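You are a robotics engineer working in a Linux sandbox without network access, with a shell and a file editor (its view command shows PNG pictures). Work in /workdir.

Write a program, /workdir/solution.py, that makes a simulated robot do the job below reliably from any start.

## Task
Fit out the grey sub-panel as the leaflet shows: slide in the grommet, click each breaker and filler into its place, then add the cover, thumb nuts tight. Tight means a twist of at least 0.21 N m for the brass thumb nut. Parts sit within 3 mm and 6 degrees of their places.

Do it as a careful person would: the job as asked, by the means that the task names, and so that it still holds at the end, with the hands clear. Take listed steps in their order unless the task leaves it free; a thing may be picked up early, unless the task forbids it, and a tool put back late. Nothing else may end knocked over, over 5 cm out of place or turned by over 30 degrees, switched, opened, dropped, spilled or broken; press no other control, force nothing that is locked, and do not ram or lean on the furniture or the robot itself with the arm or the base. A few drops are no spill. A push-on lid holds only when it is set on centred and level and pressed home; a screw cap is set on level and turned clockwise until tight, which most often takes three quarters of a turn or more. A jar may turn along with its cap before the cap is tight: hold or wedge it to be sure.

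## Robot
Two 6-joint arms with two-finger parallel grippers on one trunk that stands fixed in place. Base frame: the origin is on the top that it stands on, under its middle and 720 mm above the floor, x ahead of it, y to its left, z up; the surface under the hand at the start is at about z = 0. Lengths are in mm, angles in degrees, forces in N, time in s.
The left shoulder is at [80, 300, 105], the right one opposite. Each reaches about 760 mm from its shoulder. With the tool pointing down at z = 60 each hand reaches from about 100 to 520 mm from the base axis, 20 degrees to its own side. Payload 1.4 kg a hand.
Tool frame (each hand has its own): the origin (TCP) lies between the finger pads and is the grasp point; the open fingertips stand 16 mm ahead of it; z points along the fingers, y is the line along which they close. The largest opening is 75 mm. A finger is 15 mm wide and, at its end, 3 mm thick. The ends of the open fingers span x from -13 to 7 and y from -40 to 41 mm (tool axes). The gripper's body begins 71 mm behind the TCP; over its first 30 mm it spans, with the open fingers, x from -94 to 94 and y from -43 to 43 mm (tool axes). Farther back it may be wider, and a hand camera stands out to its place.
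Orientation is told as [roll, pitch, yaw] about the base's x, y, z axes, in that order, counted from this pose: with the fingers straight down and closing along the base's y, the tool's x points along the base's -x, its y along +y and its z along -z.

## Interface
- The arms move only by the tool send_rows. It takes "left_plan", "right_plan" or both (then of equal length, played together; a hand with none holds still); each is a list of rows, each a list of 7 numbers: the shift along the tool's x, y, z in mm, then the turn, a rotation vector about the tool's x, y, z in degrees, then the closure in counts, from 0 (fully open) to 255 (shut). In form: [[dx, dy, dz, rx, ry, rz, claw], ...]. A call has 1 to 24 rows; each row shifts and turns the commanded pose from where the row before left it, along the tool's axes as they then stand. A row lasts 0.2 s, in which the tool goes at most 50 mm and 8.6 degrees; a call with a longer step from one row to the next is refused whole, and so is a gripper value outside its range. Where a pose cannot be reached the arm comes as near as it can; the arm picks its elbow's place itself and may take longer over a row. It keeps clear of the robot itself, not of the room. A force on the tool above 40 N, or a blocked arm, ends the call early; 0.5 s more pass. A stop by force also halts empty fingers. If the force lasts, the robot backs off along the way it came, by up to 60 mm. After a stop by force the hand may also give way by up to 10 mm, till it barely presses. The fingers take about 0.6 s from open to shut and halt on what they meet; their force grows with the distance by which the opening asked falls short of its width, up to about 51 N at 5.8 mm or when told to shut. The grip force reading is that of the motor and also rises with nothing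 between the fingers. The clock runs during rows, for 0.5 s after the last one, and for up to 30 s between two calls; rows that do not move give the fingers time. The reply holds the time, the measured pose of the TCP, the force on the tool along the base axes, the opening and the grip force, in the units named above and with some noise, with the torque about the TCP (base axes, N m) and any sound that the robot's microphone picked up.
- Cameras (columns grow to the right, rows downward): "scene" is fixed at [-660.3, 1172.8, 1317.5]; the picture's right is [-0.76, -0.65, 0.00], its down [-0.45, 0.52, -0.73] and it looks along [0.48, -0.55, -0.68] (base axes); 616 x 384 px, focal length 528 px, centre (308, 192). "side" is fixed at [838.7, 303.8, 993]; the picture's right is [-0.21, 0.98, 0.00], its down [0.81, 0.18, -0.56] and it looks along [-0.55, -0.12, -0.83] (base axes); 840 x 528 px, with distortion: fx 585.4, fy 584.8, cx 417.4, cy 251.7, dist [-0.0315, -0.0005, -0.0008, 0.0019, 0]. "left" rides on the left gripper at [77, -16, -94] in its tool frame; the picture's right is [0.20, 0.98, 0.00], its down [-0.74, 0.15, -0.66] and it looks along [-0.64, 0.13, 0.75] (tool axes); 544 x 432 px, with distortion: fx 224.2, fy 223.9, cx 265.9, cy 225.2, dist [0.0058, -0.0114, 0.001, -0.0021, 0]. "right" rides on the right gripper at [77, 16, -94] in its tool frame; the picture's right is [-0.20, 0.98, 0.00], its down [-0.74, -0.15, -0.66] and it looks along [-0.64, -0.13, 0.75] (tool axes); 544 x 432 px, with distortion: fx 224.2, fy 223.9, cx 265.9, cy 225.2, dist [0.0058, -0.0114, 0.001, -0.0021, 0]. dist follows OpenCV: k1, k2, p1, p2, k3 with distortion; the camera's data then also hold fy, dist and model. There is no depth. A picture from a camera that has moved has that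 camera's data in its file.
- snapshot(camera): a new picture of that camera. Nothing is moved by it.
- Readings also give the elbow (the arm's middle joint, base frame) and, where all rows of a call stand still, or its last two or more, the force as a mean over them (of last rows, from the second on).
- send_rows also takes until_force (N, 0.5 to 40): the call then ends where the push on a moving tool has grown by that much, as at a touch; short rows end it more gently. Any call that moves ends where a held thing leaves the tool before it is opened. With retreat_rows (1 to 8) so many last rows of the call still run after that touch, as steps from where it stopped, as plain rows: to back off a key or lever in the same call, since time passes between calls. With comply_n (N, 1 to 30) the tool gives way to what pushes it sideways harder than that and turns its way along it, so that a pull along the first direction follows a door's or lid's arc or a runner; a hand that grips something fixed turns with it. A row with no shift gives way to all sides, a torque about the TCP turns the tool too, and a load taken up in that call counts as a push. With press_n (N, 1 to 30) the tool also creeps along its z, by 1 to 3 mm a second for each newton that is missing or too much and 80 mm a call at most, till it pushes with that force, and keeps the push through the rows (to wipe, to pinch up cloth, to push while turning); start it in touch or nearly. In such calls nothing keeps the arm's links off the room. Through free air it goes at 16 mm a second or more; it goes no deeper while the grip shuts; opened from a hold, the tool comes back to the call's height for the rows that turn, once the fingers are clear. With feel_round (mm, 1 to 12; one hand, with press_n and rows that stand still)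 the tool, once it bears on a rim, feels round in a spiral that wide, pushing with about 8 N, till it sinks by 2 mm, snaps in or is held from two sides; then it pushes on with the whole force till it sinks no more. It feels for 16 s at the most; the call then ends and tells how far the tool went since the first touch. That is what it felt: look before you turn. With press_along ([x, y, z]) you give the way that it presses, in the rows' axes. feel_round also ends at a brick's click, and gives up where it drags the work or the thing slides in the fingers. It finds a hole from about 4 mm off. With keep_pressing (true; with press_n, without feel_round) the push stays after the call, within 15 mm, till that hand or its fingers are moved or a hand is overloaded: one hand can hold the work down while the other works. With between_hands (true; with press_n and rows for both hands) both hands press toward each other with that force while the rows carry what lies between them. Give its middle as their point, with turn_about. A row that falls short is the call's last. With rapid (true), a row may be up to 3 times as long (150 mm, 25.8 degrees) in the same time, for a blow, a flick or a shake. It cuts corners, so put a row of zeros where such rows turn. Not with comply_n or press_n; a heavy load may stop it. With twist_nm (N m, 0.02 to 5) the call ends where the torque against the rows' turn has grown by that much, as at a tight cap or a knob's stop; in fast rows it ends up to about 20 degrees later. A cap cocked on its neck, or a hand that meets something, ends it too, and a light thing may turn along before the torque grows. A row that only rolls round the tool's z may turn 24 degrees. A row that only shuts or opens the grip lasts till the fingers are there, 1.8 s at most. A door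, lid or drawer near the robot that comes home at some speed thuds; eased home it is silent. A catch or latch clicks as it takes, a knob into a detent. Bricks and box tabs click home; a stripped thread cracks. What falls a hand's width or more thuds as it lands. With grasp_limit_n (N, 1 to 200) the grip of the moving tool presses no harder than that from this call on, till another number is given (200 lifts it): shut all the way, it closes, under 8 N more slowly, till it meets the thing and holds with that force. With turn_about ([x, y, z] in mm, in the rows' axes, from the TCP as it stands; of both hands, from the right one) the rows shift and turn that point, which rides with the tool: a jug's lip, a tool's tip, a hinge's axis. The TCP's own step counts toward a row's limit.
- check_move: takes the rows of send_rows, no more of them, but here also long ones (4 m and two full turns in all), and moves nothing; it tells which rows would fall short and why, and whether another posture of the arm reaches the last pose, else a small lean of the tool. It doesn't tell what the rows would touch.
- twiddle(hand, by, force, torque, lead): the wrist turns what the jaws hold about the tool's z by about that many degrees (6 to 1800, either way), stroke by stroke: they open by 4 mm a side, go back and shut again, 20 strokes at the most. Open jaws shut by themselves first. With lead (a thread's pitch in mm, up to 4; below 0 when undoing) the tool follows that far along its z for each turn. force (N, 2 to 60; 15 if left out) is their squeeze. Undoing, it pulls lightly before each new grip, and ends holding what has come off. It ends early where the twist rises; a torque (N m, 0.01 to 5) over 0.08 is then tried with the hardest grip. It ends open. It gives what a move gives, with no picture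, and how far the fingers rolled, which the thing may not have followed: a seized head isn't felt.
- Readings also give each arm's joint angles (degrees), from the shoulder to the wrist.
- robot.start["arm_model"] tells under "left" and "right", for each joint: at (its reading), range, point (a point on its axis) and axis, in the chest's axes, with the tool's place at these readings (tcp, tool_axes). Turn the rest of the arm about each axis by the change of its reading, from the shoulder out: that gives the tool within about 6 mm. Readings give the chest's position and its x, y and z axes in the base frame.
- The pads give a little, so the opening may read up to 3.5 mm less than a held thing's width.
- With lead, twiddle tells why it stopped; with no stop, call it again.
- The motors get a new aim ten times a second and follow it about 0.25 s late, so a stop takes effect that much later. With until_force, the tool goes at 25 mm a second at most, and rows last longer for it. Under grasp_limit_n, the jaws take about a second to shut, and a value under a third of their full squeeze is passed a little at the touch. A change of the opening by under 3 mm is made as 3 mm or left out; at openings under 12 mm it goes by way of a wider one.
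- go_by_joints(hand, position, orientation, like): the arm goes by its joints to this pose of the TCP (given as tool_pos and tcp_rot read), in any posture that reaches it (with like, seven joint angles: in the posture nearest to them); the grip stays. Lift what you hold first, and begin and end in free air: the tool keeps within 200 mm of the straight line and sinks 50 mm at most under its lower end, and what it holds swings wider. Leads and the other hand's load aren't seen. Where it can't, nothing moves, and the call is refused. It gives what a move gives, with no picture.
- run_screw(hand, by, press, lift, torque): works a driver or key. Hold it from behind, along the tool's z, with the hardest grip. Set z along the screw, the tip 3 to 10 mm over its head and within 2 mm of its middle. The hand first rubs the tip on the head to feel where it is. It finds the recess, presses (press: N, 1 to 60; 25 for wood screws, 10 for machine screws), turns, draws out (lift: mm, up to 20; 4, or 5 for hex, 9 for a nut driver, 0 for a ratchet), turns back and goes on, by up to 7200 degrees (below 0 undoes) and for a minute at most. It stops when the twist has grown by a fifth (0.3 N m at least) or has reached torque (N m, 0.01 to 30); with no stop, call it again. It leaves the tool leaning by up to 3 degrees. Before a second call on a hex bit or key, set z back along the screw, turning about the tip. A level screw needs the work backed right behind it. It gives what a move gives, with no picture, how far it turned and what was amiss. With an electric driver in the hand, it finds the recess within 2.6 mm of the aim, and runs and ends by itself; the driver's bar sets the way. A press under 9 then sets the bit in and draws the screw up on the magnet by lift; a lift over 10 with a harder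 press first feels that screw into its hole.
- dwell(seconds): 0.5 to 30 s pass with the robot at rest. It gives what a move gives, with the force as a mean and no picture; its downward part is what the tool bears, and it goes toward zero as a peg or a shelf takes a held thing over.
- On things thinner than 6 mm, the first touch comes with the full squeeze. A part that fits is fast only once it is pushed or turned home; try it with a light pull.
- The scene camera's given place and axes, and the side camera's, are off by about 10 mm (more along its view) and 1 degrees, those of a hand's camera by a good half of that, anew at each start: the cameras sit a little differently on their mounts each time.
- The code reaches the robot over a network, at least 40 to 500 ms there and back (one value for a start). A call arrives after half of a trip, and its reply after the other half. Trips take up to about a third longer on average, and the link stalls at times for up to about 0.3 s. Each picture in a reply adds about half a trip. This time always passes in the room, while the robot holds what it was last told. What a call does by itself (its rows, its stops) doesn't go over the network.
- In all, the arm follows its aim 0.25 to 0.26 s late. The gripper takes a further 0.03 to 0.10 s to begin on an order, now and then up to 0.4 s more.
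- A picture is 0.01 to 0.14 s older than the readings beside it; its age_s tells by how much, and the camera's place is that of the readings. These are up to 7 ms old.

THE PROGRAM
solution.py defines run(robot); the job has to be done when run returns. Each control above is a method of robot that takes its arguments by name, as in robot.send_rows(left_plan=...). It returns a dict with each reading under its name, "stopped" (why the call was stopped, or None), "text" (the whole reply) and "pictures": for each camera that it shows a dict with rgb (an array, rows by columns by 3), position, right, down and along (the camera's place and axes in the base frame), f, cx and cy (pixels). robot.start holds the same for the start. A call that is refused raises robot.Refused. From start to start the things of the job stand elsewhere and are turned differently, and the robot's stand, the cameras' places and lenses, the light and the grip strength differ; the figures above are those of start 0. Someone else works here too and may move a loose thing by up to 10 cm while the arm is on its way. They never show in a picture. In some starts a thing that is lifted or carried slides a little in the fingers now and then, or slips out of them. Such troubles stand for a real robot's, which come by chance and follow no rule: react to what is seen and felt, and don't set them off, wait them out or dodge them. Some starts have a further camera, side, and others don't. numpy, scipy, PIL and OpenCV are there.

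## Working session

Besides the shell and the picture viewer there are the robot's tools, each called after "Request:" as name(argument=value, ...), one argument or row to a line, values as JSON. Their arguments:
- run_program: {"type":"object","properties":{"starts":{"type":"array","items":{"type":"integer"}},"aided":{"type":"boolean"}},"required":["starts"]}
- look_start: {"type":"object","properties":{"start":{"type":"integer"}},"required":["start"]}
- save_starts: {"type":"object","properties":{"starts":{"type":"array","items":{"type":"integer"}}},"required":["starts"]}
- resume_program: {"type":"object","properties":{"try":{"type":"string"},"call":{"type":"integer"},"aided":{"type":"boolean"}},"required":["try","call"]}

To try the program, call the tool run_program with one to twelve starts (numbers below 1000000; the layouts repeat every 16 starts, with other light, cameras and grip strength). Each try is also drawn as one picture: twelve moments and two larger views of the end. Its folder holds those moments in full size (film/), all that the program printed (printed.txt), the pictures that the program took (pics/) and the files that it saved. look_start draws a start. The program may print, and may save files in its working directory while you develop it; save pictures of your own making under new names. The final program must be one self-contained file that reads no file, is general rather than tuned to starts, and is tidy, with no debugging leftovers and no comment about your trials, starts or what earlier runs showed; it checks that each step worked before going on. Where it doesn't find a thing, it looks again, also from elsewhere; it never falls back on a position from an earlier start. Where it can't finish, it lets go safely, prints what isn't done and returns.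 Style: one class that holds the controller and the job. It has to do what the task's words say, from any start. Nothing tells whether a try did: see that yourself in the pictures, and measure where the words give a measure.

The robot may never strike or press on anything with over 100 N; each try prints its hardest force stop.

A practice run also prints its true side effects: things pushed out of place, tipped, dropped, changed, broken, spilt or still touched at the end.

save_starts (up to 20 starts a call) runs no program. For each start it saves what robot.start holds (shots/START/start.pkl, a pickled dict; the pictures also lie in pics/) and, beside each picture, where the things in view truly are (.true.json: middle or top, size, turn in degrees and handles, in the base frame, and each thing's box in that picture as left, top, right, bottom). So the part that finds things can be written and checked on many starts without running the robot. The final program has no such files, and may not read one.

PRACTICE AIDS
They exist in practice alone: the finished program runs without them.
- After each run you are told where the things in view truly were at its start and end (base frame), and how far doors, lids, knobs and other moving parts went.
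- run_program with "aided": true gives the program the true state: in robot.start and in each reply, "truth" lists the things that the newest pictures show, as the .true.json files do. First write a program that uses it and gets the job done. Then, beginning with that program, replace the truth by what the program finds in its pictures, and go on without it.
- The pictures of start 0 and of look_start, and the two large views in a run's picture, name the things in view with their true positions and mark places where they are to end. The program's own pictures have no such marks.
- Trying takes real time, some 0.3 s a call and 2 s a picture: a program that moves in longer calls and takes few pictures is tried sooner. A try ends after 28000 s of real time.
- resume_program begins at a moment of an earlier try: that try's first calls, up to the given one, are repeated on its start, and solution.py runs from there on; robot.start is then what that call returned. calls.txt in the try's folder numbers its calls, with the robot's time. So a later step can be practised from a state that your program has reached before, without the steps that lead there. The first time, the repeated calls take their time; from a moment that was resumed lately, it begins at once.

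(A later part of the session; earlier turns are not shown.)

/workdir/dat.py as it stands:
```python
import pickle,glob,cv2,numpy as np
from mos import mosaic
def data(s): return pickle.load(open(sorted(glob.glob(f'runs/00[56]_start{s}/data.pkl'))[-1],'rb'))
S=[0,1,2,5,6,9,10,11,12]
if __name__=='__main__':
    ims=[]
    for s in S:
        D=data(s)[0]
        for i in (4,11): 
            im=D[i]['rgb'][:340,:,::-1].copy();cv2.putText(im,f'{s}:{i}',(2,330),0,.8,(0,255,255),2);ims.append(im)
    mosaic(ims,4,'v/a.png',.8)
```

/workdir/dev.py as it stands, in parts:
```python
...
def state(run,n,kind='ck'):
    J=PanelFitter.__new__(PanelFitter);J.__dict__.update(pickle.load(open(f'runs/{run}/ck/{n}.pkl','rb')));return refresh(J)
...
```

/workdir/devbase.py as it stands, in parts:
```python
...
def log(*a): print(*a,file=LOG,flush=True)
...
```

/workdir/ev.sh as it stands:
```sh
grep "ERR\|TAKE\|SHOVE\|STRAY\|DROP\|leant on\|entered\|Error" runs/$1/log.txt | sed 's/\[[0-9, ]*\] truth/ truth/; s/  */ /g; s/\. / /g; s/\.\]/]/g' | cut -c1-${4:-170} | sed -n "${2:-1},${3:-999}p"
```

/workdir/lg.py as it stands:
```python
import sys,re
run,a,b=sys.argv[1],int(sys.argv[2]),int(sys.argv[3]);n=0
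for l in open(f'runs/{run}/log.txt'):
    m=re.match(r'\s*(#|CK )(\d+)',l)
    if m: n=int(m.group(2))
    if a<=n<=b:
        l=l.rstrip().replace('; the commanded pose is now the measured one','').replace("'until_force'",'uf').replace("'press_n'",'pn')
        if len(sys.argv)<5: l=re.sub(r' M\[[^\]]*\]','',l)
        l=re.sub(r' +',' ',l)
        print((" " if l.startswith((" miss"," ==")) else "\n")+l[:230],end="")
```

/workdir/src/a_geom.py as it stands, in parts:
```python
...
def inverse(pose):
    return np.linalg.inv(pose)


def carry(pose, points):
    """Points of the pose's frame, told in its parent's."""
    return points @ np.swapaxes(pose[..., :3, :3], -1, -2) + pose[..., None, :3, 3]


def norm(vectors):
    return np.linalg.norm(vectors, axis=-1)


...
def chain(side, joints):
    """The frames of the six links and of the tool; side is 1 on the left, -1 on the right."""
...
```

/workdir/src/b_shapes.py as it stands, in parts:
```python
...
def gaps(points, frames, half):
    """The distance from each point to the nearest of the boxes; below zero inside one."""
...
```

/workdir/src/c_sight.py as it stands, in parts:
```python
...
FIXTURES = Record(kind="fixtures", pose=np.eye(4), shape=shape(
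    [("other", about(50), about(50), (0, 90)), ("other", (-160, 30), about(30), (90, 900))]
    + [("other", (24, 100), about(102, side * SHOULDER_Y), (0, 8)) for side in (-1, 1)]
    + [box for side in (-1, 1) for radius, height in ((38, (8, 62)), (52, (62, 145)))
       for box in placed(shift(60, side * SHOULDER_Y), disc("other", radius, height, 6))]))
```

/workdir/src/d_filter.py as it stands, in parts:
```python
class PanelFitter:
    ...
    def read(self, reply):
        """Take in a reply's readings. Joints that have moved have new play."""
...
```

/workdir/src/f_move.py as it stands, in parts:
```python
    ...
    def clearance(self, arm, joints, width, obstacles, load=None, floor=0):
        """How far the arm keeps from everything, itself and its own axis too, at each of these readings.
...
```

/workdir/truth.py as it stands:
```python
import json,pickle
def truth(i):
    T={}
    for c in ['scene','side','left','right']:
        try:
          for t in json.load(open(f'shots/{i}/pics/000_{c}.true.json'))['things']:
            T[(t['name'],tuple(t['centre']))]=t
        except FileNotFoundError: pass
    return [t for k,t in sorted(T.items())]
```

Request:
run_program(
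  starts=[1017,177,182,188,184,189,191,185],
  aided=true,
)

```text
start 1017: the program ran to its end; ended at 2019 s after 1241 calls; force stops 1, the hardest at 40 N; side effects: none; picture: runs/038_start1017/film.png
truly, at the start (base frame, mm): black cable grommet middle [62.0, 67.0, 17.0], turned 104.0 degrees; grey panel cover middle [293.0, 64.0, 13.0], turned -12.0 degrees; green double breaker middle [434.0, -438.0, 25.0], turned 66.0 degrees; yellow single breaker middle [388.0, -634.0, 12.0], turned -16.0 degrees; blue single breaker middle [365.0, -545.0, 12.0], turned 88.0 degrees; yellow single breaker middle [143.0, -279.0, 31.0], turned -175.0 degrees; white blank filler middle [535.0, -615.0, 12.0], turned -115.0 degrees; blue single breaker middle [100.0, -497.0, 12.0], turned -113.0 degrees; white blank filler middle [228.0, -558.0, 12.0], turned -101.0 degrees; yellow single breaker middle [67.0, -640.0, 12.0], turned -81.0 degrees; blue single breaker middle [341.0, -435.0, 12.0], turned -13.0 degrees; red double breaker middle [298.0, -652.0, 25.0], turned 62.0 degrees; brass thumb nut middle [239.0, 288.0, 9.0], turned 55.0 degrees; brass thumb nut middle [507.0, 9.0, 9.0], turned -165.0 degrees
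truly, at the end (base frame, mm): black cable grommet middle [189.0, -259.0, 39.0], turned -90.0 degrees; grey panel cover middle [296.0, -261.0, 69.0], turned 90.0 degrees; green double breaker middle [340.0, -209.0, 45.0], turned -90.0 degrees; yellow single breaker middle [340.0, -298.0, 45.0], turned 90.0 degrees; blue single breaker middle [250.0, -196.0, 45.0], turned -90.0 degrees; yellow single breaker middle [250.0, -247.0, 45.0], turned 90.0 degrees; white blank filler middle [250.0, -221.0, 41.0], turned -90.0 degrees; blue single breaker middle [340.0, -272.0, 45.0], turned -90.0 degrees; white blank filler middle [340.0, -323.0, 41.0], turned -90.0 degrees; yellow single breaker middle [340.0, -247.0, 46.0], turned 90.0 degrees; blue single breaker middle [250.0, -272.0, 45.0], turned 90.0 degrees; red double breaker middle [250.0, -311.0, 45.0], turned 90.0 degrees; brass thumb nut middle [295.0, -363.0, 68.0], turned -43.0 degrees; brass thumb nut middle [295.0, -157.0, 68.0], turned 58.0 degrees
182 the green is not where it was; Trouble: the green is not where it was.
260 the green has slipped out of the fingers; Trouble: the green has slipped out of the fingers.
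357 the yellow has slipped out of the fingers; Trouble: the yellow has slipped out of the fingers.
813 the blue has slipped out of the fingers; Trouble: the blue has slipped out of the fingers.
937 the cover has slipped out of the fingers; Trouble: the cover has slipped out of the fingers.
A nut is tight, at 0.46 N m.
A nut is tight, at 0.37 N m.
done 14 calls 1241 cpu 81 MB 657

start 177: the program ran to its end; ended at 1845 s after 1129 calls; force stops 0; side effects: none; picture: runs/038_start177/film.png
truly, at the start (base frame, mm): black cable grommet middle [187.0, -5.0, 17.0], turned 16.0 degrees; grey panel cover middle [364.0, 133.0, 13.0], turned 0.0 degrees; green double breaker middle [109.0, -474.0, 25.0], turned -87.0 degrees; yellow single breaker middle [180.0, -615.0, 12.0], turned -44.0 degrees; blue single breaker middle [530.0, -519.0, 12.0], turned -75.0 degrees; yellow single breaker middle [463.0, -88.0, 12.0], turned -42.0 degrees; white blank filler middle [389.0, -442.0, 12.0], turned 29.0 degrees; blue single breaker middle [288.0, -458.0, 12.0], turned 59.0 degrees; white blank filler middle [457.0, -632.0, 12.0], turned -178.0 degrees; yellow single breaker middle [186.0, -356.0, 12.0], turned 137.0 degrees; blue single breaker middle [386.0, -352.0, 12.0], turned -81.0 degrees; red double breaker middle [480.0, -357.0, 25.0], turned 85.0 degrees; brass thumb nut middle [369.0, -17.0, 9.0], turned 24.0 degrees; brass thumb nut middle [189.0, 302.0, 9.0], turned -76.0 degrees
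truly, at the end (base frame, mm): black cable grommet middle [188.0, -160.0, 39.0], turned 90.0 degrees; grey panel cover middle [296.0, -159.0, 69.0], turned 90.0 degrees; green double breaker middle [340.0, -109.0, 45.0], turned -91.0 degrees; yellow single breaker middle [340.0, -197.0, 45.0], turned 90.0 degrees; blue single breaker middle [250.0, -173.0, 45.0], turned 90.0 degrees; yellow single breaker middle [250.0, -147.0, 45.0], turned -90.0 degrees; white blank filler middle [340.0, -224.0, 41.0], turned 90.0 degrees; blue single breaker middle [340.0, -172.0, 45.0], turned 90.0 degrees; white blank filler middle [250.0, -121.0, 42.0], turned -90.0 degrees; yellow single breaker middle [340.0, -147.0, 45.0], turned 90.0 degrees; blue single breaker middle [250.0, -95.0, 45.0], turned -91.0 degrees; red double breaker middle [250.0, -211.0, 45.0], turned 90.0 degrees; brass thumb nut middle [295.0, -57.0, 68.0], turned 65.0 degrees; brass thumb nut middle [295.0, -263.0, 68.0], turned 175.0 degrees
299 the blue lies badly in the fingers; Trouble: the blue lies badly in the fingers.
321 the blue has slipped out of the fingers; Trouble: the blue has slipped out of the fingers.
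677 the blue is not where it was; Trouble: the blue is not where it was.
775 the red has slipped out of the fingers; Trouble: the red has slipped out of the fingers.
A nut is tight, at 0.37 N m.
A nut is tight, at 0.42 N m.
done 14 calls 1129 cpu 75 MB 242

start 182: the program ran to its end; ended at 2547 s after 1706 calls; force stops 0; side effects: none; picture: runs/038_start182/film.png
truly, at the start (base frame, mm): black cable grommet middle [246.0, 546.0, 17.0], turned -123.0 degrees; grey panel cover middle [394.0, 383.0, 13.0], turned 4.0 degrees; green double breaker middle [436.0, -53.0, 25.0], turned 104.0 degrees; yellow single breaker middle [346.0, -282.0, 12.0], turned 11.0 degrees; blue single breaker middle [81.0, -152.0, 12.0], turned 2.0 degrees; yellow single breaker middle [372.0, -172.0, 12.0], turned 56.0 degrees; white blank filler middle [244.0, -212.0, 12.0], turned -126.0 degrees; blue single breaker middle [430.0, -388.0, 12.0], turned 167.0 degrees; white blank filler middle [230.0, -406.0, 12.0], turned -79.0 degrees; yellow single breaker middle [460.0, 42.0, 12.0], turned -173.0 degrees; blue single breaker middle [110.0, -8.0, 12.0], turned 47.0 degrees; red double breaker middle [496.0, -227.0, 25.0], turned -50.0 degrees; brass thumb nut middle [440.0, 548.0, 9.0], turned 73.0 degrees; brass thumb nut middle [456.0, 201.0, 9.0], turned -32.0 degrees; leaflet middle [619.0, 40.0, 133.0], turned -90.0 degrees
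truly, at the end (base frame, mm): black cable grommet middle [189.0, 40.0, 39.0], turned 90.0 degrees; grey panel cover middle [294.0, 41.0, 69.0], turned -90.0 degrees; green double breaker middle [340.0, 91.0, 45.0], turned 90.0 degrees; yellow single breaker middle [340.0, 2.0, 45.0], turned 90.0 degrees; blue single breaker middle [250.0, 28.0, 45.0], turned -90.0 degrees; yellow single breaker middle [340.0, 53.0, 45.0], turned 90.0 degrees; white blank filler middle [250.0, 79.0, 41.0], turned 90.0 degrees; blue single breaker middle [250.0, 104.0, 45.0], turned -90.0 degrees; white blank filler middle [340.0, -24.0, 41.0], turned -91.0 degrees; yellow single breaker middle [250.0, 54.0, 45.0], turned 90.0 degrees; blue single breaker middle [340.0, 28.0, 45.0], turned -90.0 degrees; red double breaker middle [250.0, -11.0, 45.0], turned 90.0 degrees; brass thumb nut middle [295.0, -63.0, 68.0], turned -35.0 degrees; brass thumb nut middle [295.0, 143.0, 68.0], turned 160.0 degrees
186 the yellow has slipped out of the fingers; Trouble: the yellow has slipped out of the fingers.
928 the right arm is held up; Trouble: the right arm is held up.
1234 the red has slipped out of the fingers; Trouble: the red has slipped out of the fingers.
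A nut is tight, at 0.44 N m.
A nut is tight, at 0.45 N m.
done 14 calls 1706 cpu 119 MB 494

start 188: the program ran to its end; ended at 2423 s after 1299 calls; force stops 1, the hardest at 40 N; side effects: none; picture: runs/038_start188/film.png
truly, at the start (base frame, mm): black cable grommet middle [305.0, 291.0, 17.0], turned -27.0 degrees; grey panel cover middle [314.0, 120.0, 13.0], turned 6.0 degrees; green double breaker middle [508.0, -537.0, 25.0], turned -59.0 degrees; yellow single breaker middle [171.0, -493.0, 12.0], turned -23.0 degrees; blue single breaker middle [298.0, -481.0, 12.0], turned 175.0 degrees; yellow single breaker middle [128.0, -117.0, 12.0], turned 128.0 degrees; white blank filler middle [254.0, -376.0, 12.0], turned -81.0 degrees; blue single breaker middle [139.0, -623.0, 12.0], turned -24.0 degrees; white blank filler middle [296.0, -569.0, 12.0], turned -178.0 degrees; yellow single breaker middle [149.0, -210.0, 12.0], turned 81.0 degrees; blue single breaker middle [461.0, -303.0, 12.0], turned 20.0 degrees; red double breaker middle [421.0, -437.0, 25.0], turned -144.0 degrees; brass thumb nut middle [294.0, 376.0, 9.0], turned -40.0 degrees; brass thumb nut middle [487.0, 341.0, 9.0], turned -35.0 degrees; leaflet middle [619.0, -160.0, 133.0], turned -90.0 degrees
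truly, at the end (base frame, mm): black cable grommet middle [188.0, -160.0, 39.0], turned -90.0 degrees; grey panel cover middle [296.0, -159.0, 69.0], turned 90.0 degrees; green double breaker middle [340.0, -109.0, 45.0], turned -90.0 degrees; yellow single breaker middle [340.0, -147.0, 45.0], turned 90.0 degrees; blue single breaker middle [340.0, -172.0, 45.0], turned 90.0 degrees; yellow single breaker middle [340.0, -198.0, 45.0], turned -90.0 degrees; white blank filler middle [340.0, -223.0, 42.0], turned 90.0 degrees; blue single breaker middle [250.0, -173.0, 45.0], turned 90.0 degrees; white blank filler middle [250.0, -122.0, 41.0], turned -90.0 degrees; yellow single breaker middle [250.0, -147.0, 45.0], turned -90.0 degrees; blue single breaker middle [250.0, -97.0, 45.0], turned -90.0 degrees; red double breaker middle [250.0, -210.0, 45.0], turned 90.0 degrees; brass thumb nut middle [295.0, -57.0, 68.0], turned 165.0 degrees; brass thumb nut middle [295.0, -263.0, 68.0], turned 83.0 degrees
A nut is tight, at 0.38 N m.
A nut is tight, at 0.40 N m.
done 14 calls 1299 cpu 70 MB 420

start 184: the program ran to its end; ended at 1880 s after 1009 calls; force stops 0; side effects: none; picture: runs/038_start184/film.png
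truly, at the start (base frame, mm): black cable grommet middle [372.0, 644.0, 17.0], turned -40.0 degrees; grey panel cover middle [276.0, 457.0, 13.0], turned 8.0 degrees; green double breaker middle [434.0, -149.0, 25.0], turned -1.0 degrees; yellow single breaker middle [143.0, -212.0, 12.0], turned -162.0 degrees; blue single breaker middle [311.0, -106.0, 12.0], turned -47.0 degrees; yellow single breaker middle [466.0, 106.0, 12.0], turned -172.0 degrees; white blank filler middle [108.0, -77.0, 12.0], turned 122.0 degrees; blue single breaker middle [442.0, -360.0, 12.0], turned -58.0 degrees; white blank filler middle [261.0, -207.0, 12.0], turned -51.0 degrees; yellow single breaker middle [333.0, -346.0, 12.0], turned -133.0 degrees; blue single breaker middle [126.0, 38.0, 12.0], turned -85.0 degrees; red double breaker middle [424.0, -43.0, 25.0], turned -29.0 degrees; brass thumb nut middle [470.0, 292.0, 9.0], turned 173.0 degrees; brass thumb nut middle [118.0, 635.0, 9.0], turned -27.0 degrees; leaflet middle [619.0, 140.0, 133.0], turned -90.0 degrees
truly, at the end (base frame, mm): black cable grommet middle [188.0, 140.0, 39.0], turned 90.0 degrees; grey panel cover middle [296.0, 140.0, 69.0], turned -90.0 degrees; green double breaker middle [340.0, 191.0, 45.0], turned 90.0 degrees; yellow single breaker middle [250.0, 153.0, 45.0], turned -90.0 degrees; blue single breaker middle [339.0, 128.0, 45.0], turned -90.0 degrees; yellow single breaker middle [340.0, 102.0, 45.0], turned -90.0 degrees; white blank filler middle [250.0, 179.0, 42.0], turned -90.0 degrees; blue single breaker middle [250.0, 128.0, 45.0], turned -90.0 degrees; white blank filler middle [340.0, 77.0, 41.0], turned 90.0 degrees; yellow single breaker middle [340.0, 153.0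, 45.0], turned -90.0 degrees; blue single breaker middle [250.0, 204.0, 45.0], turned -90.0 degrees; red double breaker middle [250.0, 90.0, 45.0], turned 90.0 degrees; brass thumb nut middle [295.0, 243.0, 68.0], turned 172.0 degrees; brass thumb nut middle [295.0, 37.0, 68.0], turned -21.0 degrees; handle dome middle [245.0, -805.0, 16.0], turned -90.0 degrees
95 the green is not where it was; Trouble: the green is not where it was.
675 the blue has slipped out of the fingers; Trouble: the blue has slipped out of the fingers.
A nut is tight, at 0.48 N m.
A nut is tight, at 0.39 N m.
done 14 calls 1009 cpu 78 MB 246

start 189: the program ran to its end; ended at 1545 s after 945 calls; force stops 0; side effects: none; picture: runs/038_start189/film.png
truly, at the start (base frame, mm): black cable grommet middle [319.0, 695.0, 17.0], turned 154.0 degrees; grey panel cover middle [310.0, 425.0, 13.0], turned 0.0 degrees; green double breaker middle [105.0, 99.0, 25.0], turned -110.0 degrees; yellow single breaker middle [340.0, -197.0, 12.0], turned 162.0 degrees; blue single breaker middle [466.0, 107.0, 12.0], turned -2.0 degrees; yellow single breaker middle [171.0, -93.0, 12.0], turned -127.0 degrees; white blank filler middle [374.0, -301.0, 12.0], turned -68.0 degrees; blue single breaker middle [238.0, -362.0, 12.0], turned -155.0 degrees; white blank filler middle [352.0, -67.0, 12.0], turned 2.0 degrees; yellow single breaker middle [66.0, -146.0, 12.0], turned 23.0 degrees; blue single breaker middle [461.0, -60.0, 12.0], turned -121.0 degrees; red double breaker middle [462.0, -198.0, 25.0], turned -45.0 degrees; brass thumb nut middle [385.0, 284.0, 9.0], turned -85.0 degrees; brass thumb nut middle [406.0, 591.0, 9.0], turned -64.0 degrees; leaflet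 middle [620.0, 136.0, 133.0], turned -90.0 degrees
truly, at the end (base frame, mm): black cable grommet middle [188.0, 140.0, 39.0], turned 90.0 degrees; grey panel cover middle [294.0, 141.0, 69.0], turned -90.0 degrees; green double breaker middle [340.0, 191.0, 45.0], turned 90.0 degrees; yellow single breaker middle [340.0, 153.0, 45.0], turned -90.0 degrees; blue single breaker middle [250.0, 128.0, 45.0], turned 90.0 degrees; yellow single breaker middle [340.0, 103.0, 45.0], turned -90.0 degrees; white blank filler middle [250.0, 179.0, 42.0], turned -90.0 degrees; blue single breaker middle [250.0, 204.0, 45.0], turned -89.0 degrees; white blank filler middle [340.0, 77.0, 42.0], turned 90.0 degrees; yellow single breaker middle [250.0, 154.0, 45.0], turned -90.0 degrees; blue single breaker middle [340.0, 128.0, 45.0], turned -90.0 degrees; red double breaker middle [250.0, 90.0, 45.0], turned -90.0 degrees; brass thumb nut middle [295.0, 243.0, 68.0], turned -124.0 degrees; brass thumb nut middle [295.0, 37.0, 68.0], turned -128.0 degrees; handle dome middle [245.0, -805.0, 16.0], turned -90.0 degrees
423 the blue is not where it was; Trouble: the blue is not where it was.
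437 the blue has slipped out of the fingers; Trouble: the blue has slipped out of the fingers.
A nut is tight, at 0.41 N m.
A nut is tight, at 0.38 N m.
done 14 calls 945 cpu 67 MB 453

start 191: the program ran to its end; ended at 2254 s after 1349 calls; force stops 1, the hardest at 42 N; side effects: none; picture: runs/038_start191/film.png
truly, at the start (base frame, mm): black cable grommet middle [110.0, 515.0, 17.0], turned 114.0 degrees; grey panel cover middle [457.0, 546.0, 13.0], turned -1.0 degrees; green double breaker middle [307.0, -175.0, 25.0], turned -179.0 degrees; yellow single breaker middle [409.0, -108.0, 12.0], turned 18.0 degrees; blue single breaker middle [189.0, -374.0, 12.0], turned -177.0 degrees; yellow single breaker middle [227.0, -278.0, 12.0], turned 33.0 degrees; white blank filler middle [46.0, -112.0, 12.0], turned 148.0 degrees; blue single breaker middle [334.0, -282.0, 12.0], turned -147.0 degrees; white blank filler middle [75.0, 103.0, 12.0], turned -130.0 degrees; yellow single breaker middle [450.0, 25.0, 12.0], turned -111.0 degrees; blue single breaker middle [506.0, -141.0, 12.0], turned 139.0 degrees; red double breaker middle [303.0, -74.0, 25.0], turned -143.0 degrees; brass thumb nut middle [53.0, 508.0, 9.0], turned -83.0 degrees; brass thumb nut middle [267.0, 667.0, 9.0], turned -94.0 degrees; leaflet middle [622.0, 150.0, 133.0], turned -90.0 degrees
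truly, at the end (base frame, mm): black cable grommet middle [189.0, 140.0, 39.0], turned -90.0 degrees; grey panel cover middle [294.0, 141.0, 69.0], turned -90.0 degrees; green double breaker middle [340.0, 191.0, 45.0], turned -90.0 degrees; yellow single breaker middle [340.0, 102.0, 45.0], turned 90.0 degrees; blue single breaker middle [250.0, 128.0, 45.0], turned -90.0 degrees; yellow single breaker middle [250.0, 153.0, 45.0], turned -90.0 degrees; white blank filler middle [250.0, 178.0, 41.0], turned -90.0 degrees; blue single breaker middle [250.0, 204.0, 45.0], turned -90.0 degrees; white blank filler middle [340.0, 76.0, 42.0], turned -90.0 degrees; yellow single breaker middle [339.0, 153.0, 46.0], turned 90.0 degrees; blue single breaker middle [340.0, 128.0, 45.0], turned -90.0 degrees; red double breaker middle [249.0, 89.0, 45.0], turned 90.0 degrees; brass thumb nut middle [295.0, 243.0, 68.0], turned 94.0 degrees; brass thumb nut middle [295.0, 37.0, 68.0], turned -157.0 degrees; handle dome middle [245.0, -805.0, 16.0], turned -90.0 degrees
111 the green is not where it was; Trouble: the green is not where it was.
396 the fingers do not get to the white; Trouble: the fingers do not get to the white.
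409 the fingers do not get to the white; Trouble: the fingers do not get to the white.
426 the white is not where it was; Trouble: the white is not where it was.
496 the fingers do not get to the white; Trouble: the fingers do not get to the white.
635 the fingers do not get to the white; Trouble: the fingers do not get to the white.
659 the fingers do not get to the white; Trouble: the fingers do not get to the white.
681 the fingers do not get to the white; Trouble: the fingers do not get to the white.
A nut is tight, at 0.44 N m.
A nut is tight, at 0.42 N m.
done 14 calls 1349 cpu 140 MB 508

start 185: the program ran to its end; ended at 2085 s after 1048 calls; force stops 0; side effects: none; picture: runs/038_start185/film.png
truly, at the start (base frame, mm): black cable grommet middle [62.0, 67.0, 17.0], turned 104.0 degrees; grey panel cover middle [293.0, 64.0, 13.0], turned -12.0 degrees; green double breaker middle [434.0, -438.0, 25.0], turned 66.0 degrees; yellow single breaker middle [388.0, -634.0, 12.0], turned -16.0 degrees; blue single breaker middle [365.0, -545.0, 12.0], turned 88.0 degrees; yellow single breaker middle [143.0, -279.0, 31.0], turned -175.0 degrees; white blank filler middle [535.0, -615.0, 12.0], turned -115.0 degrees; blue single breaker middle [100.0, -497.0, 12.0], turned -113.0 degrees; white blank filler middle [228.0, -558.0, 12.0], turned -101.0 degrees; yellow single breaker middle [67.0, -640.0, 12.0], turned -81.0 degrees; blue single breaker middle [341.0, -435.0, 12.0], turned -13.0 degrees; red double breaker middle [298.0, -652.0, 25.0], turned 62.0 degrees; brass thumb nut middle [239.0, 288.0, 9.0], turned 55.0 degrees; brass thumb nut middle [507.0, 9.0, 9.0], turned -165.0 degrees
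truly, at the end (base frame, mm): black cable grommet middle [189.0, -259.0, 39.0], turned -90.0 degrees; grey panel cover middle [296.0, -261.0, 69.0], turned 90.0 degrees; green double breaker middle [340.0, -209.0, 45.0], turned -90.0 degrees; yellow single breaker middle [340.0, -297.0, 45.0], turned 89.0 degrees; blue single breaker middle [250.0, -196.0, 45.0], turned 90.0 degrees; yellow single breaker middle [250.0, -246.0, 45.0], turned 90.0 degrees; white blank filler middle [250.0, -221.0, 41.0], turned 90.0 degrees; blue single breaker middle [340.0, -272.0, 45.0], turned 90.0 degrees; white blank filler middle [340.0, -324.0, 41.0], turned 91.0 degrees; yellow single breaker middle [340.0, -247.0, 45.0], turned -90.0 degrees; blue single breaker middle [249.0, -273.0, 45.0], turned -90.0 degrees; red double breaker middle [250.0, -311.0, 45.0], turned 90.0 degrees; brass thumb nut middle [295.0, -363.0, 68.0], turned -159.0 degrees; brass thumb nut middle [295.0, -157.0, 68.0], turned -133.0 degrees
A nut is tight, at 0.39 N m.
A nut is tight, at 0.41 N m.
done 14 calls 1048 cpu 88 MB 690
```

```bash
cd /workdir; bash ev.sh 038_start191 1 60 150 | sed -n '11,36p'; echo; for s in 1017 188 191; do grep -n -i "40 N\|stopped by\|overload\|above 40" runs/038_start$s/log.txt | cut -c1-260 | head -3; done
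```

```text
TAKE yellow17 right tilt 180 w 61 at [ 407 -126 12 90 -0 107] -> [ 473 -111 12 90 0 -84] last False cost 29
TAKE yellow127 left tilt 45 w 58 at [ 473 -111 12 90 0 -84] -> [272 366 0 0 0 35] last False cost 21
TAKE yellow128 left tilt 0 w 58 at [273 362 0 0 0 35] -> [372 95 14 0 0 -2] last True cost 9
TAKE white97 right tilt 45 w 58 at [ 47 -96 12 90 0 56] -> [ 153 -64 0 0 0 -157] last False cost 22
ERR the fingers do not get to the white 
TAKE white97 right tilt 45 w 58 at [ 47 -96 12 90 0 56] -> [ 155 -51 0 0 0 -148] last False cost 26
ERR the fingers do not get to the white 
TAKE white21 left tilt 160 w 54 at [ 88 84 12 90 -0 138] -> [117 67 12 90 0 27] last False cost 32
ERR the white is not where it was 
TAKE white135 left tilt 160 w 54 at [ 90 84 12 90 -0 138] -> [105 38 12 90 0 52] last False cost 32
STRAY? white [123 226 54] truth [((94.0, 20.0, 12.0), 90)]
 STRAY= [115 244 24] tilt 166 colour 5.5 edges 1.2 showing 4.8 gap -6.3 [109 247 50 167 5 85]
 STRAY= [114 245 24] tilt 164 colour 9.6 edges 1.8 showing 9.9 gap -6.4 [107 247 50 165 4 86]
 entered [(244, False)]
TAKE white247 right tilt 45 w 58 at [ 47 -95 12 90 -0 56] -> [ 200 -99 0 0 0 -146] last False cost 22
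ERR the fingers do not get to the white 
TAKE white157 right tilt 45 w 58 at [102 38 12 90 -0 52] -> [ 160 -36 0 0 0 -142] last False cost 22
TAKE white257 left tilt 16 w 58 at [ 158 -34 0 0 0 -142] -> [372 69 14 0 0 178] last True cost 14
TAKE blue15 right tilt 90 w 58 at [ 383 -276 12 90 -0 -59] -> [ 367 -200 12 90 0 -118] last False cost 30
TAKE blue258 right tilt 45 w 58 at [ 366 -200 12 90 0 -118] -> [ 167 -85 0 0 0 -141] last False cost 19
TAKE blue259 left tilt 0 w 58 at [ 164 -83 0 0 0 -142] -> [286 199 14 0 0 178] last True cost 8
TAKE white247 right tilt 45 w 58 at [ 48 -96 12 90 0 56] -> [ 144 -61 0 0 0 -149] last False cost 23
ERR the fingers do not get to the white 
TAKE white247 right tilt 0 w 58 at [ 48 -96 12 90 0 56] -> [ 226 -105 0 0 0 -140] last False cost 29
ERR the fingers do not get to the white 
TAKE white247 right tilt 0 w 36 at [ 48 -96 12 90 0 56] -> [ 200 -121 0 0 0 -167] last False cost 27

1132:  #730 r 3 {'until_force': 8} t1107 F[0.4, -0.8, 5.6] M[0.0, 0.22, 0.07] w57.3 stopped in row 3 (right hand): the force on the tool passed its limit at 40 N (the readings are from after the stop); the commanded pose is now the measured one
1314:  #863 l 6  t1576 F[-1.5, -0.5, 0.5] M[-0.01, 0.0, 0.0] w42.4 stopped in row 2 (left hand): the force on the tool passed its limit at 40 N (the readings are from after the stop); the commanded pose is now the measured one
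```

```bash
cd /workdir && python3 lg.py 038_start191 380 397 m | cut -c1-230; echo; python3 lg.py 038_start182 918 932 m | cut -c1-300
```

```text
 #380 l 4 {uf: 25} t653 F[0.8, 0.1, 0.2] M[-0.03, 0.05, -0.03] w68.5  miss [-0.3 0.1 -1.3 -2.1 -2.3 0.2]
 #381 l 3 t655 F[1.6, -0.6, -0.1] M[-0.01, -0.01, -0.03] w75.1
 #382 check every row is in reach
 #383 check every row is in reach
TAKE white97 right tilt 45 w 58 at [ 47. -96. 12. 90. 0. 56.] -> [ 153. -64. 0. 0. 0. -157.] last False cost 22
 #384 l 24 t661 F[-0.2, 0.4, 0.8] M[0.01, 0.09, 0.0] w75.1
 #385 l 3 t662 F[0.4, -0.1, 0.2] M[0.04, 0.0, -0.01] w75.1 stopped in row 3 (left hand): the arm was blocked
 #386 l 2 t663 F[-0.5, 1.1, 2.0] M[-0.04, -0.01, -0.09] w75.1
 #387 r 24 t669 F[-2.4, 0.9, -0.1] M[-0.04, 0.0, -0.02] w75.1
 #388 r 12 t671 F[1.5, -1.2, 0.2] M[-0.03, -0.03, 0.04] w75.1 right hand out of reach, approached as far as the arm can: row 10 (row 10: the arm would meet the robot's body; short by 3.0 mm and 2.0 degrees)
 #389 look r whi97:0.74/1.5 whi21:0.87/3.9
 #390 r 5 t672 F[0.3, -0.1, 1.3] M[0.01, 0.0, 0.01] w75.1 right hand out of reach, approached as far as the arm can: row 1 (row 1: the arm would meet the robot's body; short by 7.0 mm and 2.0 degrees)  miss [ 25.5 -10.4 8.6 -2.3 -
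 #391 r 9 {uf: 20} t673 F[0.1, -0.1, 0.2] M[0.02, 0.0, 0.03] w75.1 right hand out of reach, approached as far as the arm can: row 1 (row 1: the arm would meet the robot's body; short by 7.0 mm and 1.0 degrees)  miss [ 45.6 -23.7 3
 #392 look r whi97:0.70/0.7
 #393 r 9 t674 F[1.5, -0.5, 0.0] M[-0.02, -0.01, 0.02] w75.1 right hand out of reach, approached as far as the arm can: row 1 (row 1: the arm would meet the robot's body; short by 8.0 mm and 1.0 degrees)  miss [ 47.4 -24.9 34.7 -2
 #394 r 9 t675 F[2.2, -0.5, -0.2] M[-0.03, -0.02, 0.03] w75.1 right hand out of reach, approached as far as the arm can: row 1 (row 1: the arm would meet the robot's body; short by 7.0 mm and 1.0 degrees)  miss [ 47.4 -24.9 34.7 -
 #395 r 9 t676 F[0.6, -0.9, 0.6] M[0.01, 0.0, -0.03] w75.1 right hand out of reach, approached as far as the arm can: row 1 (row 1: the arm would meet the robot's body; short by 7.0 mm and 1.0 degrees)  miss [ 47.4 -24.9 34.7 -2.3
 #396 r 9 t676 F[0.6, -0.3, -1.4] M[-0.04, 0.01, 0.01] w75.1 right hand out of reach, approached as far as the arm can: row 1 (row 1: the arm would meet the robot's body; short by 8.0 mm and 1.0 degrees)  miss [ 47.4 -24.9 34.7 -2
ERR the fingers do not get to the white
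CK 396 tidy t676 cpu 60
 #397 r 3 {uf: 25} t678 F[0.4, 0.2, -0.4] M[0.01, -0.02, -0.03] w75.1  miss [-0.4 -0.4 -2.2 -0.2 0. -0.1]


 #918 check right hand would fall short: row 15, 16 (row 15: the arm would meet the robot's body; short by 44.0 mm and 0.0 degrees; no clear posture reaches the l
 #919 check right hand would fall short: row 15, 16 (row 15: the arm would meet the robot's body; short by 41.0 mm and 0.0 degrees; no clear posture reaches the l
 #920 check right hand would fall short: row 15 (row 15: the arm would meet the robot's body; short by 33.0 mm and 0.0 degrees; another posture of the arm reaches
 #921 r 3 t1299 F[-0.4, -0.6, -0.5] M[-0.01, 0.0, 0.01] w66.9
 #922 check right hand would fall short: row 9, 10, 11, 12, 13, 14, 15 (row 9: the arm would meet the other arm; short by 9.0 mm and 5.0 degrees; another posture
TAKE blue74 right tilt 0 w 58 at [ 54. -155. 12. 90. -0. 94.] -> [ 210. -255. 12. 90. -0. -157.] last False cost 38
 #923 l 24 t1305 F[1.0, 0.0, 1.0] M[-0.01, 0.05, 0.08] w75.0
 #924 l 3 t1307 F[-0.3, 0.6, 1.3] M[-0.02, 0.02, -0.01] w75.0
 #925 r 24 t1312 F[0.8, -0.2, 0.3] M[0.01, -0.04, -0.01] w66.9
 #926 r 19 t1316 F[0.6, 0.1, -0.2] M[-0.01, -0.01, -0.01] w66.9 right hand out of reach, approached as far as the arm can: row 16 (row 16: the arm would meet the robot's body; short by 5.0 mm and 4.0 degrees)
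 #927 r 6 t1317 F[1.8, -0.2, 0.3] M[0.04, 0.0, 0.01] w66.9 right hand out of reach, approached as far as the arm can: row 1 (row 1: the arm would meet the robot's body; short by 5.0 mm and 3.0 degrees)
 #928 r 8 t1318 F[1.7, -0.8, -0.3] M[0.0, -0.04, 0.01] w66.9 right hand out of reach, approached as far as the arm can: row 1 (row 1: the arm would meet the robot's body; short by 4.0 mm and 2.0 degrees)
ERR the right arm is held up
CK 928 tidy t1318 cpu 92
 #929 r 3 {uf: 25} t1320 F[-1.0, 0.3, -0.4] M[0.01, -0.01, 0.01] w66.9  miss [-1.1 1.2 -1.6 -0.1 0.1 0.1]
CK 929 advance 9 blue missing [] t1320 cpu 92
 #930 check left hand would fall short: row 15, 16 (row 15: the arm would meet the robot's body; short by 42.0 mm and 5.0 degrees; no clear posture reaches the la
 #931 r 3 t1323 F[0.8, 0.2, -0.1] M[-0.01, 0.02, 0.03] w75.0
 #932 check right hand would fall short: row 14, 15, 16 (row 14: the arm would meet the robot's body; short by 7.0 mm and 1.0 degrees; no clear posture reaches th
```

```bash
cd /workdir && export OMP_NUM_THREADS=1 OPENBLAS_NUM_THREADS=1; grep "CK\|check\|TAKE white\|robot's body" runs/038_start191/log.txt | awk '{n=$1=="CK"?$2:substr($1,2); if($1=="TAKE"|| (n+0>=378 && n+0<=700)) print}' | grep -v "row 1 (row 1: the arm" | cut -c1-200 | sed -n 1,60p
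```

```text
CK 379 advance 5 white missing [] t650 cpu 58
  #382 check every row is in reach
  #383 check every row is in reach
TAKE white97 right tilt 45 w 58 at [ 47. -96.  12.  90.   0.  56.] -> [ 153.  -64.    0.    0.    0. -157.] last False cost 22
  #388 r 12  t671 F[1.5, -1.2, 0.2] M[-0.03, -0.03, 0.04] w75.1 right hand out of reach, approached as far as the arm can: row 10 (row 10: the arm would meet the robot's body; short by 3.0 mm and 2.0 
CK 396 tidy t676 cpu 60
CK 398 advance 5 white missing [] t680 cpu 60
  #399 check every row is in reach
  #400 check every row is in reach
TAKE white97 right tilt 45 w 58 at [ 47. -96.  12.  90.   0.  56.] -> [ 155.  -51.    0.    0.    0. -148.] last False cost 26
  #401 r 3  t682 F[0.7, -0.2, 1.0] M[0.0, 0.01, 0.0] w75.1 right hand out of reach, approached as far as the arm can: row 2 (row 2: the arm would meet the robot's body; short by 6.0 mm and 1.0 degrees
CK 409 tidy t687 cpu 61
CK 410 advance 5 white missing [] t689 cpu 61
  #411 check every row is in reach
  #412 check every row is in reach
  #413 check right hand would fall short: row 15 (row 15: the arm would meet the robot's body; short by 15.0 mm and 0.0 degrees; another posture of the arm reaches
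  #414 check right hand would fall short: row 15 (row 15: the arm would meet the robot's body; short by 44.0 mm and 1.0 degrees; another posture of the arm reaches
  #415 check right hand would fall short: row 15 (row 15: the arm would meet the robot's body; short by 44.0 mm and 1.0 degrees; another posture of the arm reaches
  #416 check right hand would fall short: row 7, 8, 9, 10, 11, 12, 13, 14, 15, 16 (row 7: the arm would meet the robot's body; short by 4.0 mm and 8.0 degrees; ano
  #417 check every row is in reach
  #418 check left hand would fall short: row 13, 14, 15, 16 (row 13: the arm would meet the other arm; short by 87.0 mm and 10.0 degrees; no clear posture reaches 
  #419 check right hand would fall short: row 4, 5, 6, 7, 8, 9, 10, 11, 12, 13, 14, 15, 16 (row 4: the arm would meet the robot's body; short by 7.0 mm and 12.0 de
  #420 check right hand would fall short: row 4, 5, 6, 7, 8, 9, 10, 11, 12, 13, 14, 15, 16 (row 4: the arm would meet the robot's body; short by 6.0 mm and 12.0 de
  #421 check right hand would fall short: row 4, 5, 6, 7, 8, 9, 10, 11, 12, 13, 14, 15, 16 (row 4: the arm would meet the robot's body; short by 6.0 mm and 12.0 de
  #422 check right hand would fall short: row 4, 5, 6, 7, 8, 9, 10, 11, 12, 13, 14, 15, 16 (row 4: the arm would meet the robot's body; short by 3.0 mm and 6.0 deg
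TAKE white21 left tilt 160 w 54 at [ 88.  84.  12.  90.  -0. 138.] -> [117.  67.  12.  90.   0.  27.] last False cost 32
CK 426 tidy t705 cpu 63
CK 427 advance 5 white missing ['white'] t707 cpu 63
  #434 check every row is in reach
  #435 check every row is in reach
TAKE white135 left tilt 160 w 54 at [ 90.  84.  12.  90.  -0. 138.] -> [105.  38.  12.  90.   0.  52.] last False cost 32
CK 452 advance 5 white missing ['white'] t745 cpu 70
  #487 check every row is in reach
TAKE white247 right tilt 45 w 58 at [ 47. -95.  12.  90.  -0.  56.] -> [ 200.  -99.    0.    0.    0. -146.] last False cost 22
CK 496 tidy t840 cpu 104
CK 498 advance 5 white missing ['nut'] t844 cpu 105
  #503 check every row is in reach
TAKE white157 right tilt 45 w 58 at [102.  38.  12.  90.  -0.  52.] -> [ 160.  -36.    0.    0.    0. -142.] last False cost 22
CK 524 advance 5 white missing [] t889 cpu 106
  #525 check left hand would fall short: row 15, 16 (row 15: the arm would meet the other arm; short by 43.0 mm and 0.0 degrees; no clear posture reaches the last 
  #526 check left hand would fall short: row 15 (row 15: the arm would meet the other arm; short by 28.0 mm and 0.0 degrees; another posture of the arm reaches the
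TAKE white257 left tilt 16 w 58 at [ 158.  -34.    0.    0.    0. -142.] -> [372.  69.  14.   0.   0. 178.] last True cost 14
CK 554 advance 6 blue missing [] t935 cpu 108
CK 575 advance 6 blue missing [] t970 cpu 110
  #576 check right hand would fall short: row 15 (row 15: the arm would meet the robot's body; short by 19.0 mm and 0.0 degrees; another posture of the arm reaches
CK 592 advance 6 blue missing [] t994 cpu 112
  #593 check right hand would fall short: row 15 (row 15: the arm would meet the robot's body; short by 34.0 mm and 0.0 degrees; another posture of the arm reaches
  #594 check right hand would fall short: row 15 (row 15: the arm would meet the robot's body; short by 34.0 mm and 0.0 degrees; another posture of the arm reaches
CK 622 advance 7 white missing [] t1037 cpu 113
TAKE white247 right tilt 45 w 58 at [ 48. -96.  12.  90.   0.  56.] -> [ 144.  -61.    0.    0.    0. -149.] last False cost 23
  #627 r 12  t1055 F[-0.3, -0.4, 0.4] M[0.01, -0.01, -0.01] w75.1 right hand out of reach, approached as far as the arm can: row 11 (row 11: the arm would meet the robot's body; short by 14.0 mm and 6
CK 635 tidy t1060 cpu 114
CK 637 advance 7 white missing [] t1063 cpu 114
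  #638 check left hand would fall short: row 13, 14, 15, 16 (row 13: the arm would meet the other arm; short by 77.0 mm and 9.0 degrees; no clear posture reaches t
  #639 check every row is in reach
  #640 check right hand would fall short: row 15 (row 15: the arm would meet the robot's body; short by 8.0 mm and 0.0 degrees; another posture of the arm reaches 
  #641 check every row is in reach
  #642 check right hand would fall short: row 15 (row 15: the arm would meet the robot's body; short by 43.0 mm and 1.0 degrees; another posture of the arm reaches
  #643 check every row is in reach
  #644 check right hand would fall short: row 15 (row 15: the arm would meet the robot's body; short by 44.0 mm and 1.0 degrees; another posture of the arm reaches
```

```bash
cd /workdir && export OMP_NUM_THREADS=1 OPENBLAS_NUM_THREADS=1; cat > t100.py <<'E'
from dev import *
import os
def near(J,arm):
    L=chain(arm.side,arm.joints);sp=arm.spheres;p=np.concatenate([carry(L[k],sp[sp[:,0]==k,1:4]) for k in(1,2,3,6)])+(sp[:,5]*arm.width/2)[:,None]*L[6,:3,Y]
    F=FIXTURES.shape;o=[]
    for name,ix in(('base',[0]),('mast',[1]),('foot',list(range(2,len(F.half))))):
        g=gaps(p,F.frames[ix],F.half[ix])-sp[:,4];i=g.argmin();o.append('%s %.0f %s@%s'%(name,g[i],sp[i,:5].round().astype(int),p[i].round().astype(int)))
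    h=sp[:,0]==6;b=carry(inverse(L[1]),p[h]);b[:,Z]-=b[:,Z].clip(0,264);g=norm(b)-42-sp[h,4];o.append('upper %.0f %s'%(g.min(),sp[h][g.argmin(),1:4].round()))
    return ' | '.join(o)+' true %.0f'%J.clearance(arm,arm.joints[None],arm.width,[FIXTURES],floor=-np.inf)[0]
for d in sorted(glob.glob('runs/03[568]*')):
    L=open(d+'/log.txt').read().split('\n')
    for i,l in enumerate(L):
        if l.startswith('CK') and 'tidy' in l and any("robot's body" in k and 'check' not in k for k in L[i-4:i]):
            n=l.split()[1];J=state(d[5:],n);a=J.working;print(d[5:],n,a.name[0],a.joints.round(),'w%.0f'%a.width,near(J,a),'err',a.errors[:6].round())
E
python3 t100.py
```

```text
036_start172 588 r [ 81. -19.  53. -33.  -5.  62.] w75 base 31 [  6 -88 -46 -61  12]@[ 87 -73  87] | mast 27 [  3  64   0 -74  51]@[ 97 -70 194] | foot 11 [ 6 -6  2 14  2]@[ 108 -192   16] | upper 36 [ -6.  12. -62.] true 11 err [-1.  0. -0.  2.  0.  2.]
038_start182 928 r [125. -13.  50. -17. -30.  37.] w67 base 40 [  6 -88 -46 -61  12]@[  -5 -102   92] | mast 32 [  3  64   0 -74  51]@[ -72 -113  173] | foot 20 [  6  -6  12 -48  12]@[  55 -209  111] | upper 22 [ -6.  12. -48.] true 25 err [ 1.  1.  0. -2.  0.  0.]
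038_start191 396 r [ 40. -18.  51. -18.  44.  99.] w75 base 92 [ 6 -6 -2 14  2]@[ 116 -117   43] | mast 107 [  6 -88 -23 -61  12]@[ 114 -114  156] | foot 33 [  6  -6  12 -62  12]@[ 101 -212  109] | upper 26 [ -6.  12. -62.] true 40 err [-1.  2. -2. -4. -2.  4.]
038_start191 409 r [ 46. -19.  52. -18.  46. 101.] w75 base 73 [ 6 -6 -2 14  2]@[  93 -111   46] | mast 87 [  6 -88 -46 -61  12]@[106 -94 156] | foot 30 [  6  -6  12 -48  12]@[  81 -204  100] | upper 25 [ -6.  12. -62.] true 40 err [-1.  2. -2. -4. -2.  4.]
038_start191 496 r [ 46. -18.  52. -19.  46. 101.] w75 base 71 [ 6 -6 -2 14  2]@[  95 -107   43] | mast 85 [  6 -88 -46 -61  12]@[106 -90 153] | foot 34 [  6  -6  12 -48  12]@[  83 -201   96] | upper 28 [ -6.  12. -62.] true 40 err [-1.  1. -2. -4. -2.  4.]
038_start191 635 r [ 42. -18.  51. -19.  45.  98.] w75 base 85 [ 6 -6 -2 14  2]@[ 109 -113   43] | mast 100 [  6 -88 -23 -61  12]@[ 108 -111  155] | foot 34 [  6  -6  12 -62  12]@[  98 -209  108] | upper 27 [ -6.  12. -62.] true 40 err [-1.  1. -2. -4. -2.  4.]
038_start191 659 r [ 47. -19.  52. -19.  46.  99.] w72 base 70 [ 6 -6 -2 14  2]@[  90 -110   43] | mast 83 [  6 -88 -46 -61  12]@[103 -91 153] | foot 32 [  6  -6  12 -62  12]@[  89 -206  106] | upper 27 [ -6.  12. -62.] true 40 err [-1.  1. -2. -4. -2.  4.]
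038_start191 681 r [ 43. -17.  53. -18.  44. 105.] w50 base 85 [  6 -88 -46 -61  12]@[113 -99 146] | mast 95 [  6 -88 -46 -61  12]@[113 -99 146] | foot 36 [ 6  4  2 14  2]@[  68 -175   37] | upper 34 [ -6.  12. -62.] true 40 err [-1.  1. -2. -4. -2.  4.]
```

```bash
cd /workdir && python3 lg.py 038_start191 423 470 | grep "look\|CK\|TAKE\|ERR" | cut -c1-210; python3 lg.py 038_start191 496 503 | grep "look\|CK\|TAKE\|ERR" | cut -c1-210; python3 lg.py 038_start188 858 866 m | cut -c1-220
```

```text
 #426 look l pan4:0.29/4.4! whi21:0.82/8.2! whi129:0.85/0.6
ERR the white is not where it was
CK 426 tidy t705 cpu 63
CK 427 advance 5 white missing ['white'] t707 cpu 63
 #429 look l whi129:0.76/11.1! whi97:0.82/11.0! red14:0.74/7.6 whi134:0.52/3.0 whi135:0.86/4.3 whi136:0.29/7.1! whi137:0.23/1.9! whi139:0.27/13.8! whi140:0.44/7.2! whi141:0.34/2.5! whi142:0.18/9.0!
 #431 look l pan4:0.66/2.5 whi135:0.78/1.6 red14:0.85/1.1 whi143:0.26/2.1! whi144:0.21/1.2! whi145:0.48/14.1 whi146:0.14/11.7! whi147:0.18/7.6!
 #433 look l pan4:0.67/1.8 whi145:0.50/1.9 whi135:0.83/1.1 lea33:0.97/2.2
TAKE white135 left tilt 160 w 54 at [ 90. 84. 12. 90. -0. 138.] -> [105. 38. 12. 90. 0. 52.] last False cost 32
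 #437 look l pan4:0.46/4.3! whi145:0.06/0.8! whi135:0.64/4.1 whi149:0.23/1.3! whi150:0.30/0.7!
 #440 look l whi135:0.64/2.7
 #445 look l whi156:0.94/8.2 LOAD True 0.40>0.84 [-2. 0.5 1.9]
 #452 look l whi157:0.68/1.6 whi156:0.71/3.5 whi158:0.24/1.0! whi159:0.00/0.1!
CK 452 advance 5 white missing ['white'] t745 cpu 70
 #454 look l pan4:0.65/2.4 whi157:0.89/4.1 cov66:0.67/0.8 lea33:0.98/3.3
 #456 look l pan4:0.63/3.9 whi157:0.56/1.9 red14:0.78/1.7 whi160:0.29/9.1! whi161:0.34/8.5! whi163:0.12/1.5! whi164:0.54/14.9 whi166:0.11/4.4! whi167:0.19/5.2! whi168:0.38/3.2!
 #458 look l pan4:0.70/2.0 whi157:0.73/1.9 whi164:0.19/2.0! whi169:0.58/5.8 whi171:0.21/21.6! whi172:0.09/3.9! whi173:0.11/8.9! whi174:0.48/8.8 whi175:0.32/6.2! whi176:0.17/16.6! whi177:0.11/8.4! whi178:0.14/9.
 #460 look l pan4:0.71/4.8 whi174:0.35/4.5! red14:0.62/0.5 lea33:0.90/1.7 whi179:0.25/3.1! whi180:0.35/9.9! whi181:0.40/1.0! whi182:0.35/1.1!
 #462 look l cov66:0.86/4.1 whi187:0.34/2.0! whi188:0.41/1.4! whi189:0.38/2.3! whi190:0.41/2.4! whi191:0.21/17.5! whi192:0.23/18.8! whi193:0.14/5.1!
 #464 look l cov66:0.66/3.5 whi195:0.36/2.2! whi196:0.42/22.1!
 #466 look l pan4:0.65/3.0 whi174:0.12/0.8! whi157:0.79/1.3 lea33:0.95/1.4 whi197:0.38/1.8! whi198:0.12/3.9! whi199:0.42/3.3! whi200:0.52/16.7
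 #468 look l pan4:0.58/1.1 whi157:0.64/0.2 whi200:0.38/6.6! red14:0.83/1.1 whi203:0.18/19.5! whi204:0.18/1.2! whi205:0.44/8.7! whi206:0.41/3.4! whi207:0.42/22.6! whi208:0.42/13.6! whi209:0.41/1.1! whi210:0.25/4
 #470 look l pan4:0.67/2.6 whi200:0.44/3.6! lea33:1.00/1.7 whi215:0.41/5.3! whi216:0.30/0.5! whi217:0.41/0.2! whi218:0.31/4.4! whi219:0.65/2.3
ERR the fingers do not get to the white
CK 496 tidy t840 cpu 104
CK 498 advance 5 white missing ['nut'] t844 cpu 105
 #502 look l nut224:0.81/7.4 nut121:0.64/3.1
TAKE white157 right tilt 45 w 58 at [102. 38. 12. 90. -0. 52.] -> [ 160. -36. 0. 0. 0. -142.] last False cost 22

 #858 l 2 t1568 F[1.1, -1.3, 0.0] M[-0.03, 0.01, -0.02] w42.4  miss [ 0.4 4. -7.2 1.3 -0.2 0.1]
 #859 l 2 t1569 F[0.1, 1.7, 0.3] M[-0.04, 0.02, 0.0] w42.4  miss [ 1.1 1.4 1.6 0.4 -0.2 0.4]
 #860 l 3 t1571 F[0.7, -0.7, 0.5] M[0.04, 0.15, 0.02] w26.3
 #861 l 6 {'twist_nm': 0.2, pn: 3} t1573 F[1.6, -1.0, 5.1] M[0.53, 0.26, 0.03] w26.3
 #862 l 3 t1574 F[-0.6, 1.7, -0.2] M[-0.02, 0.02, 0.02] w42.4
 #863 l 6 t1576 F[-1.5, -0.5, 0.5] M[-0.01, 0.0, 0.0] w42.4 stopped in row 2 (left hand): the force on the tool passed its limit at 40 N (the readings are from after the stop)
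 #864 l 16 t1580 F[1.4, -1.8, 0.3] M[0.0, 0.02, -0.03] w42.4  miss [ 1.1 -0.6 -2.8 0.3 0. -0.2]
 #865 l 2 t1581 F[1.6, -1.1, 0.1] M[0.0, 0.05, -0.04] w42.4  miss [-0.1 0.8 -0.3 0.1 -0.2 0.2]
 #866 l 3 t1582 F[2.7, -2.8, 0.2] M[0.33, 0.43, -0.05] w26.5
```

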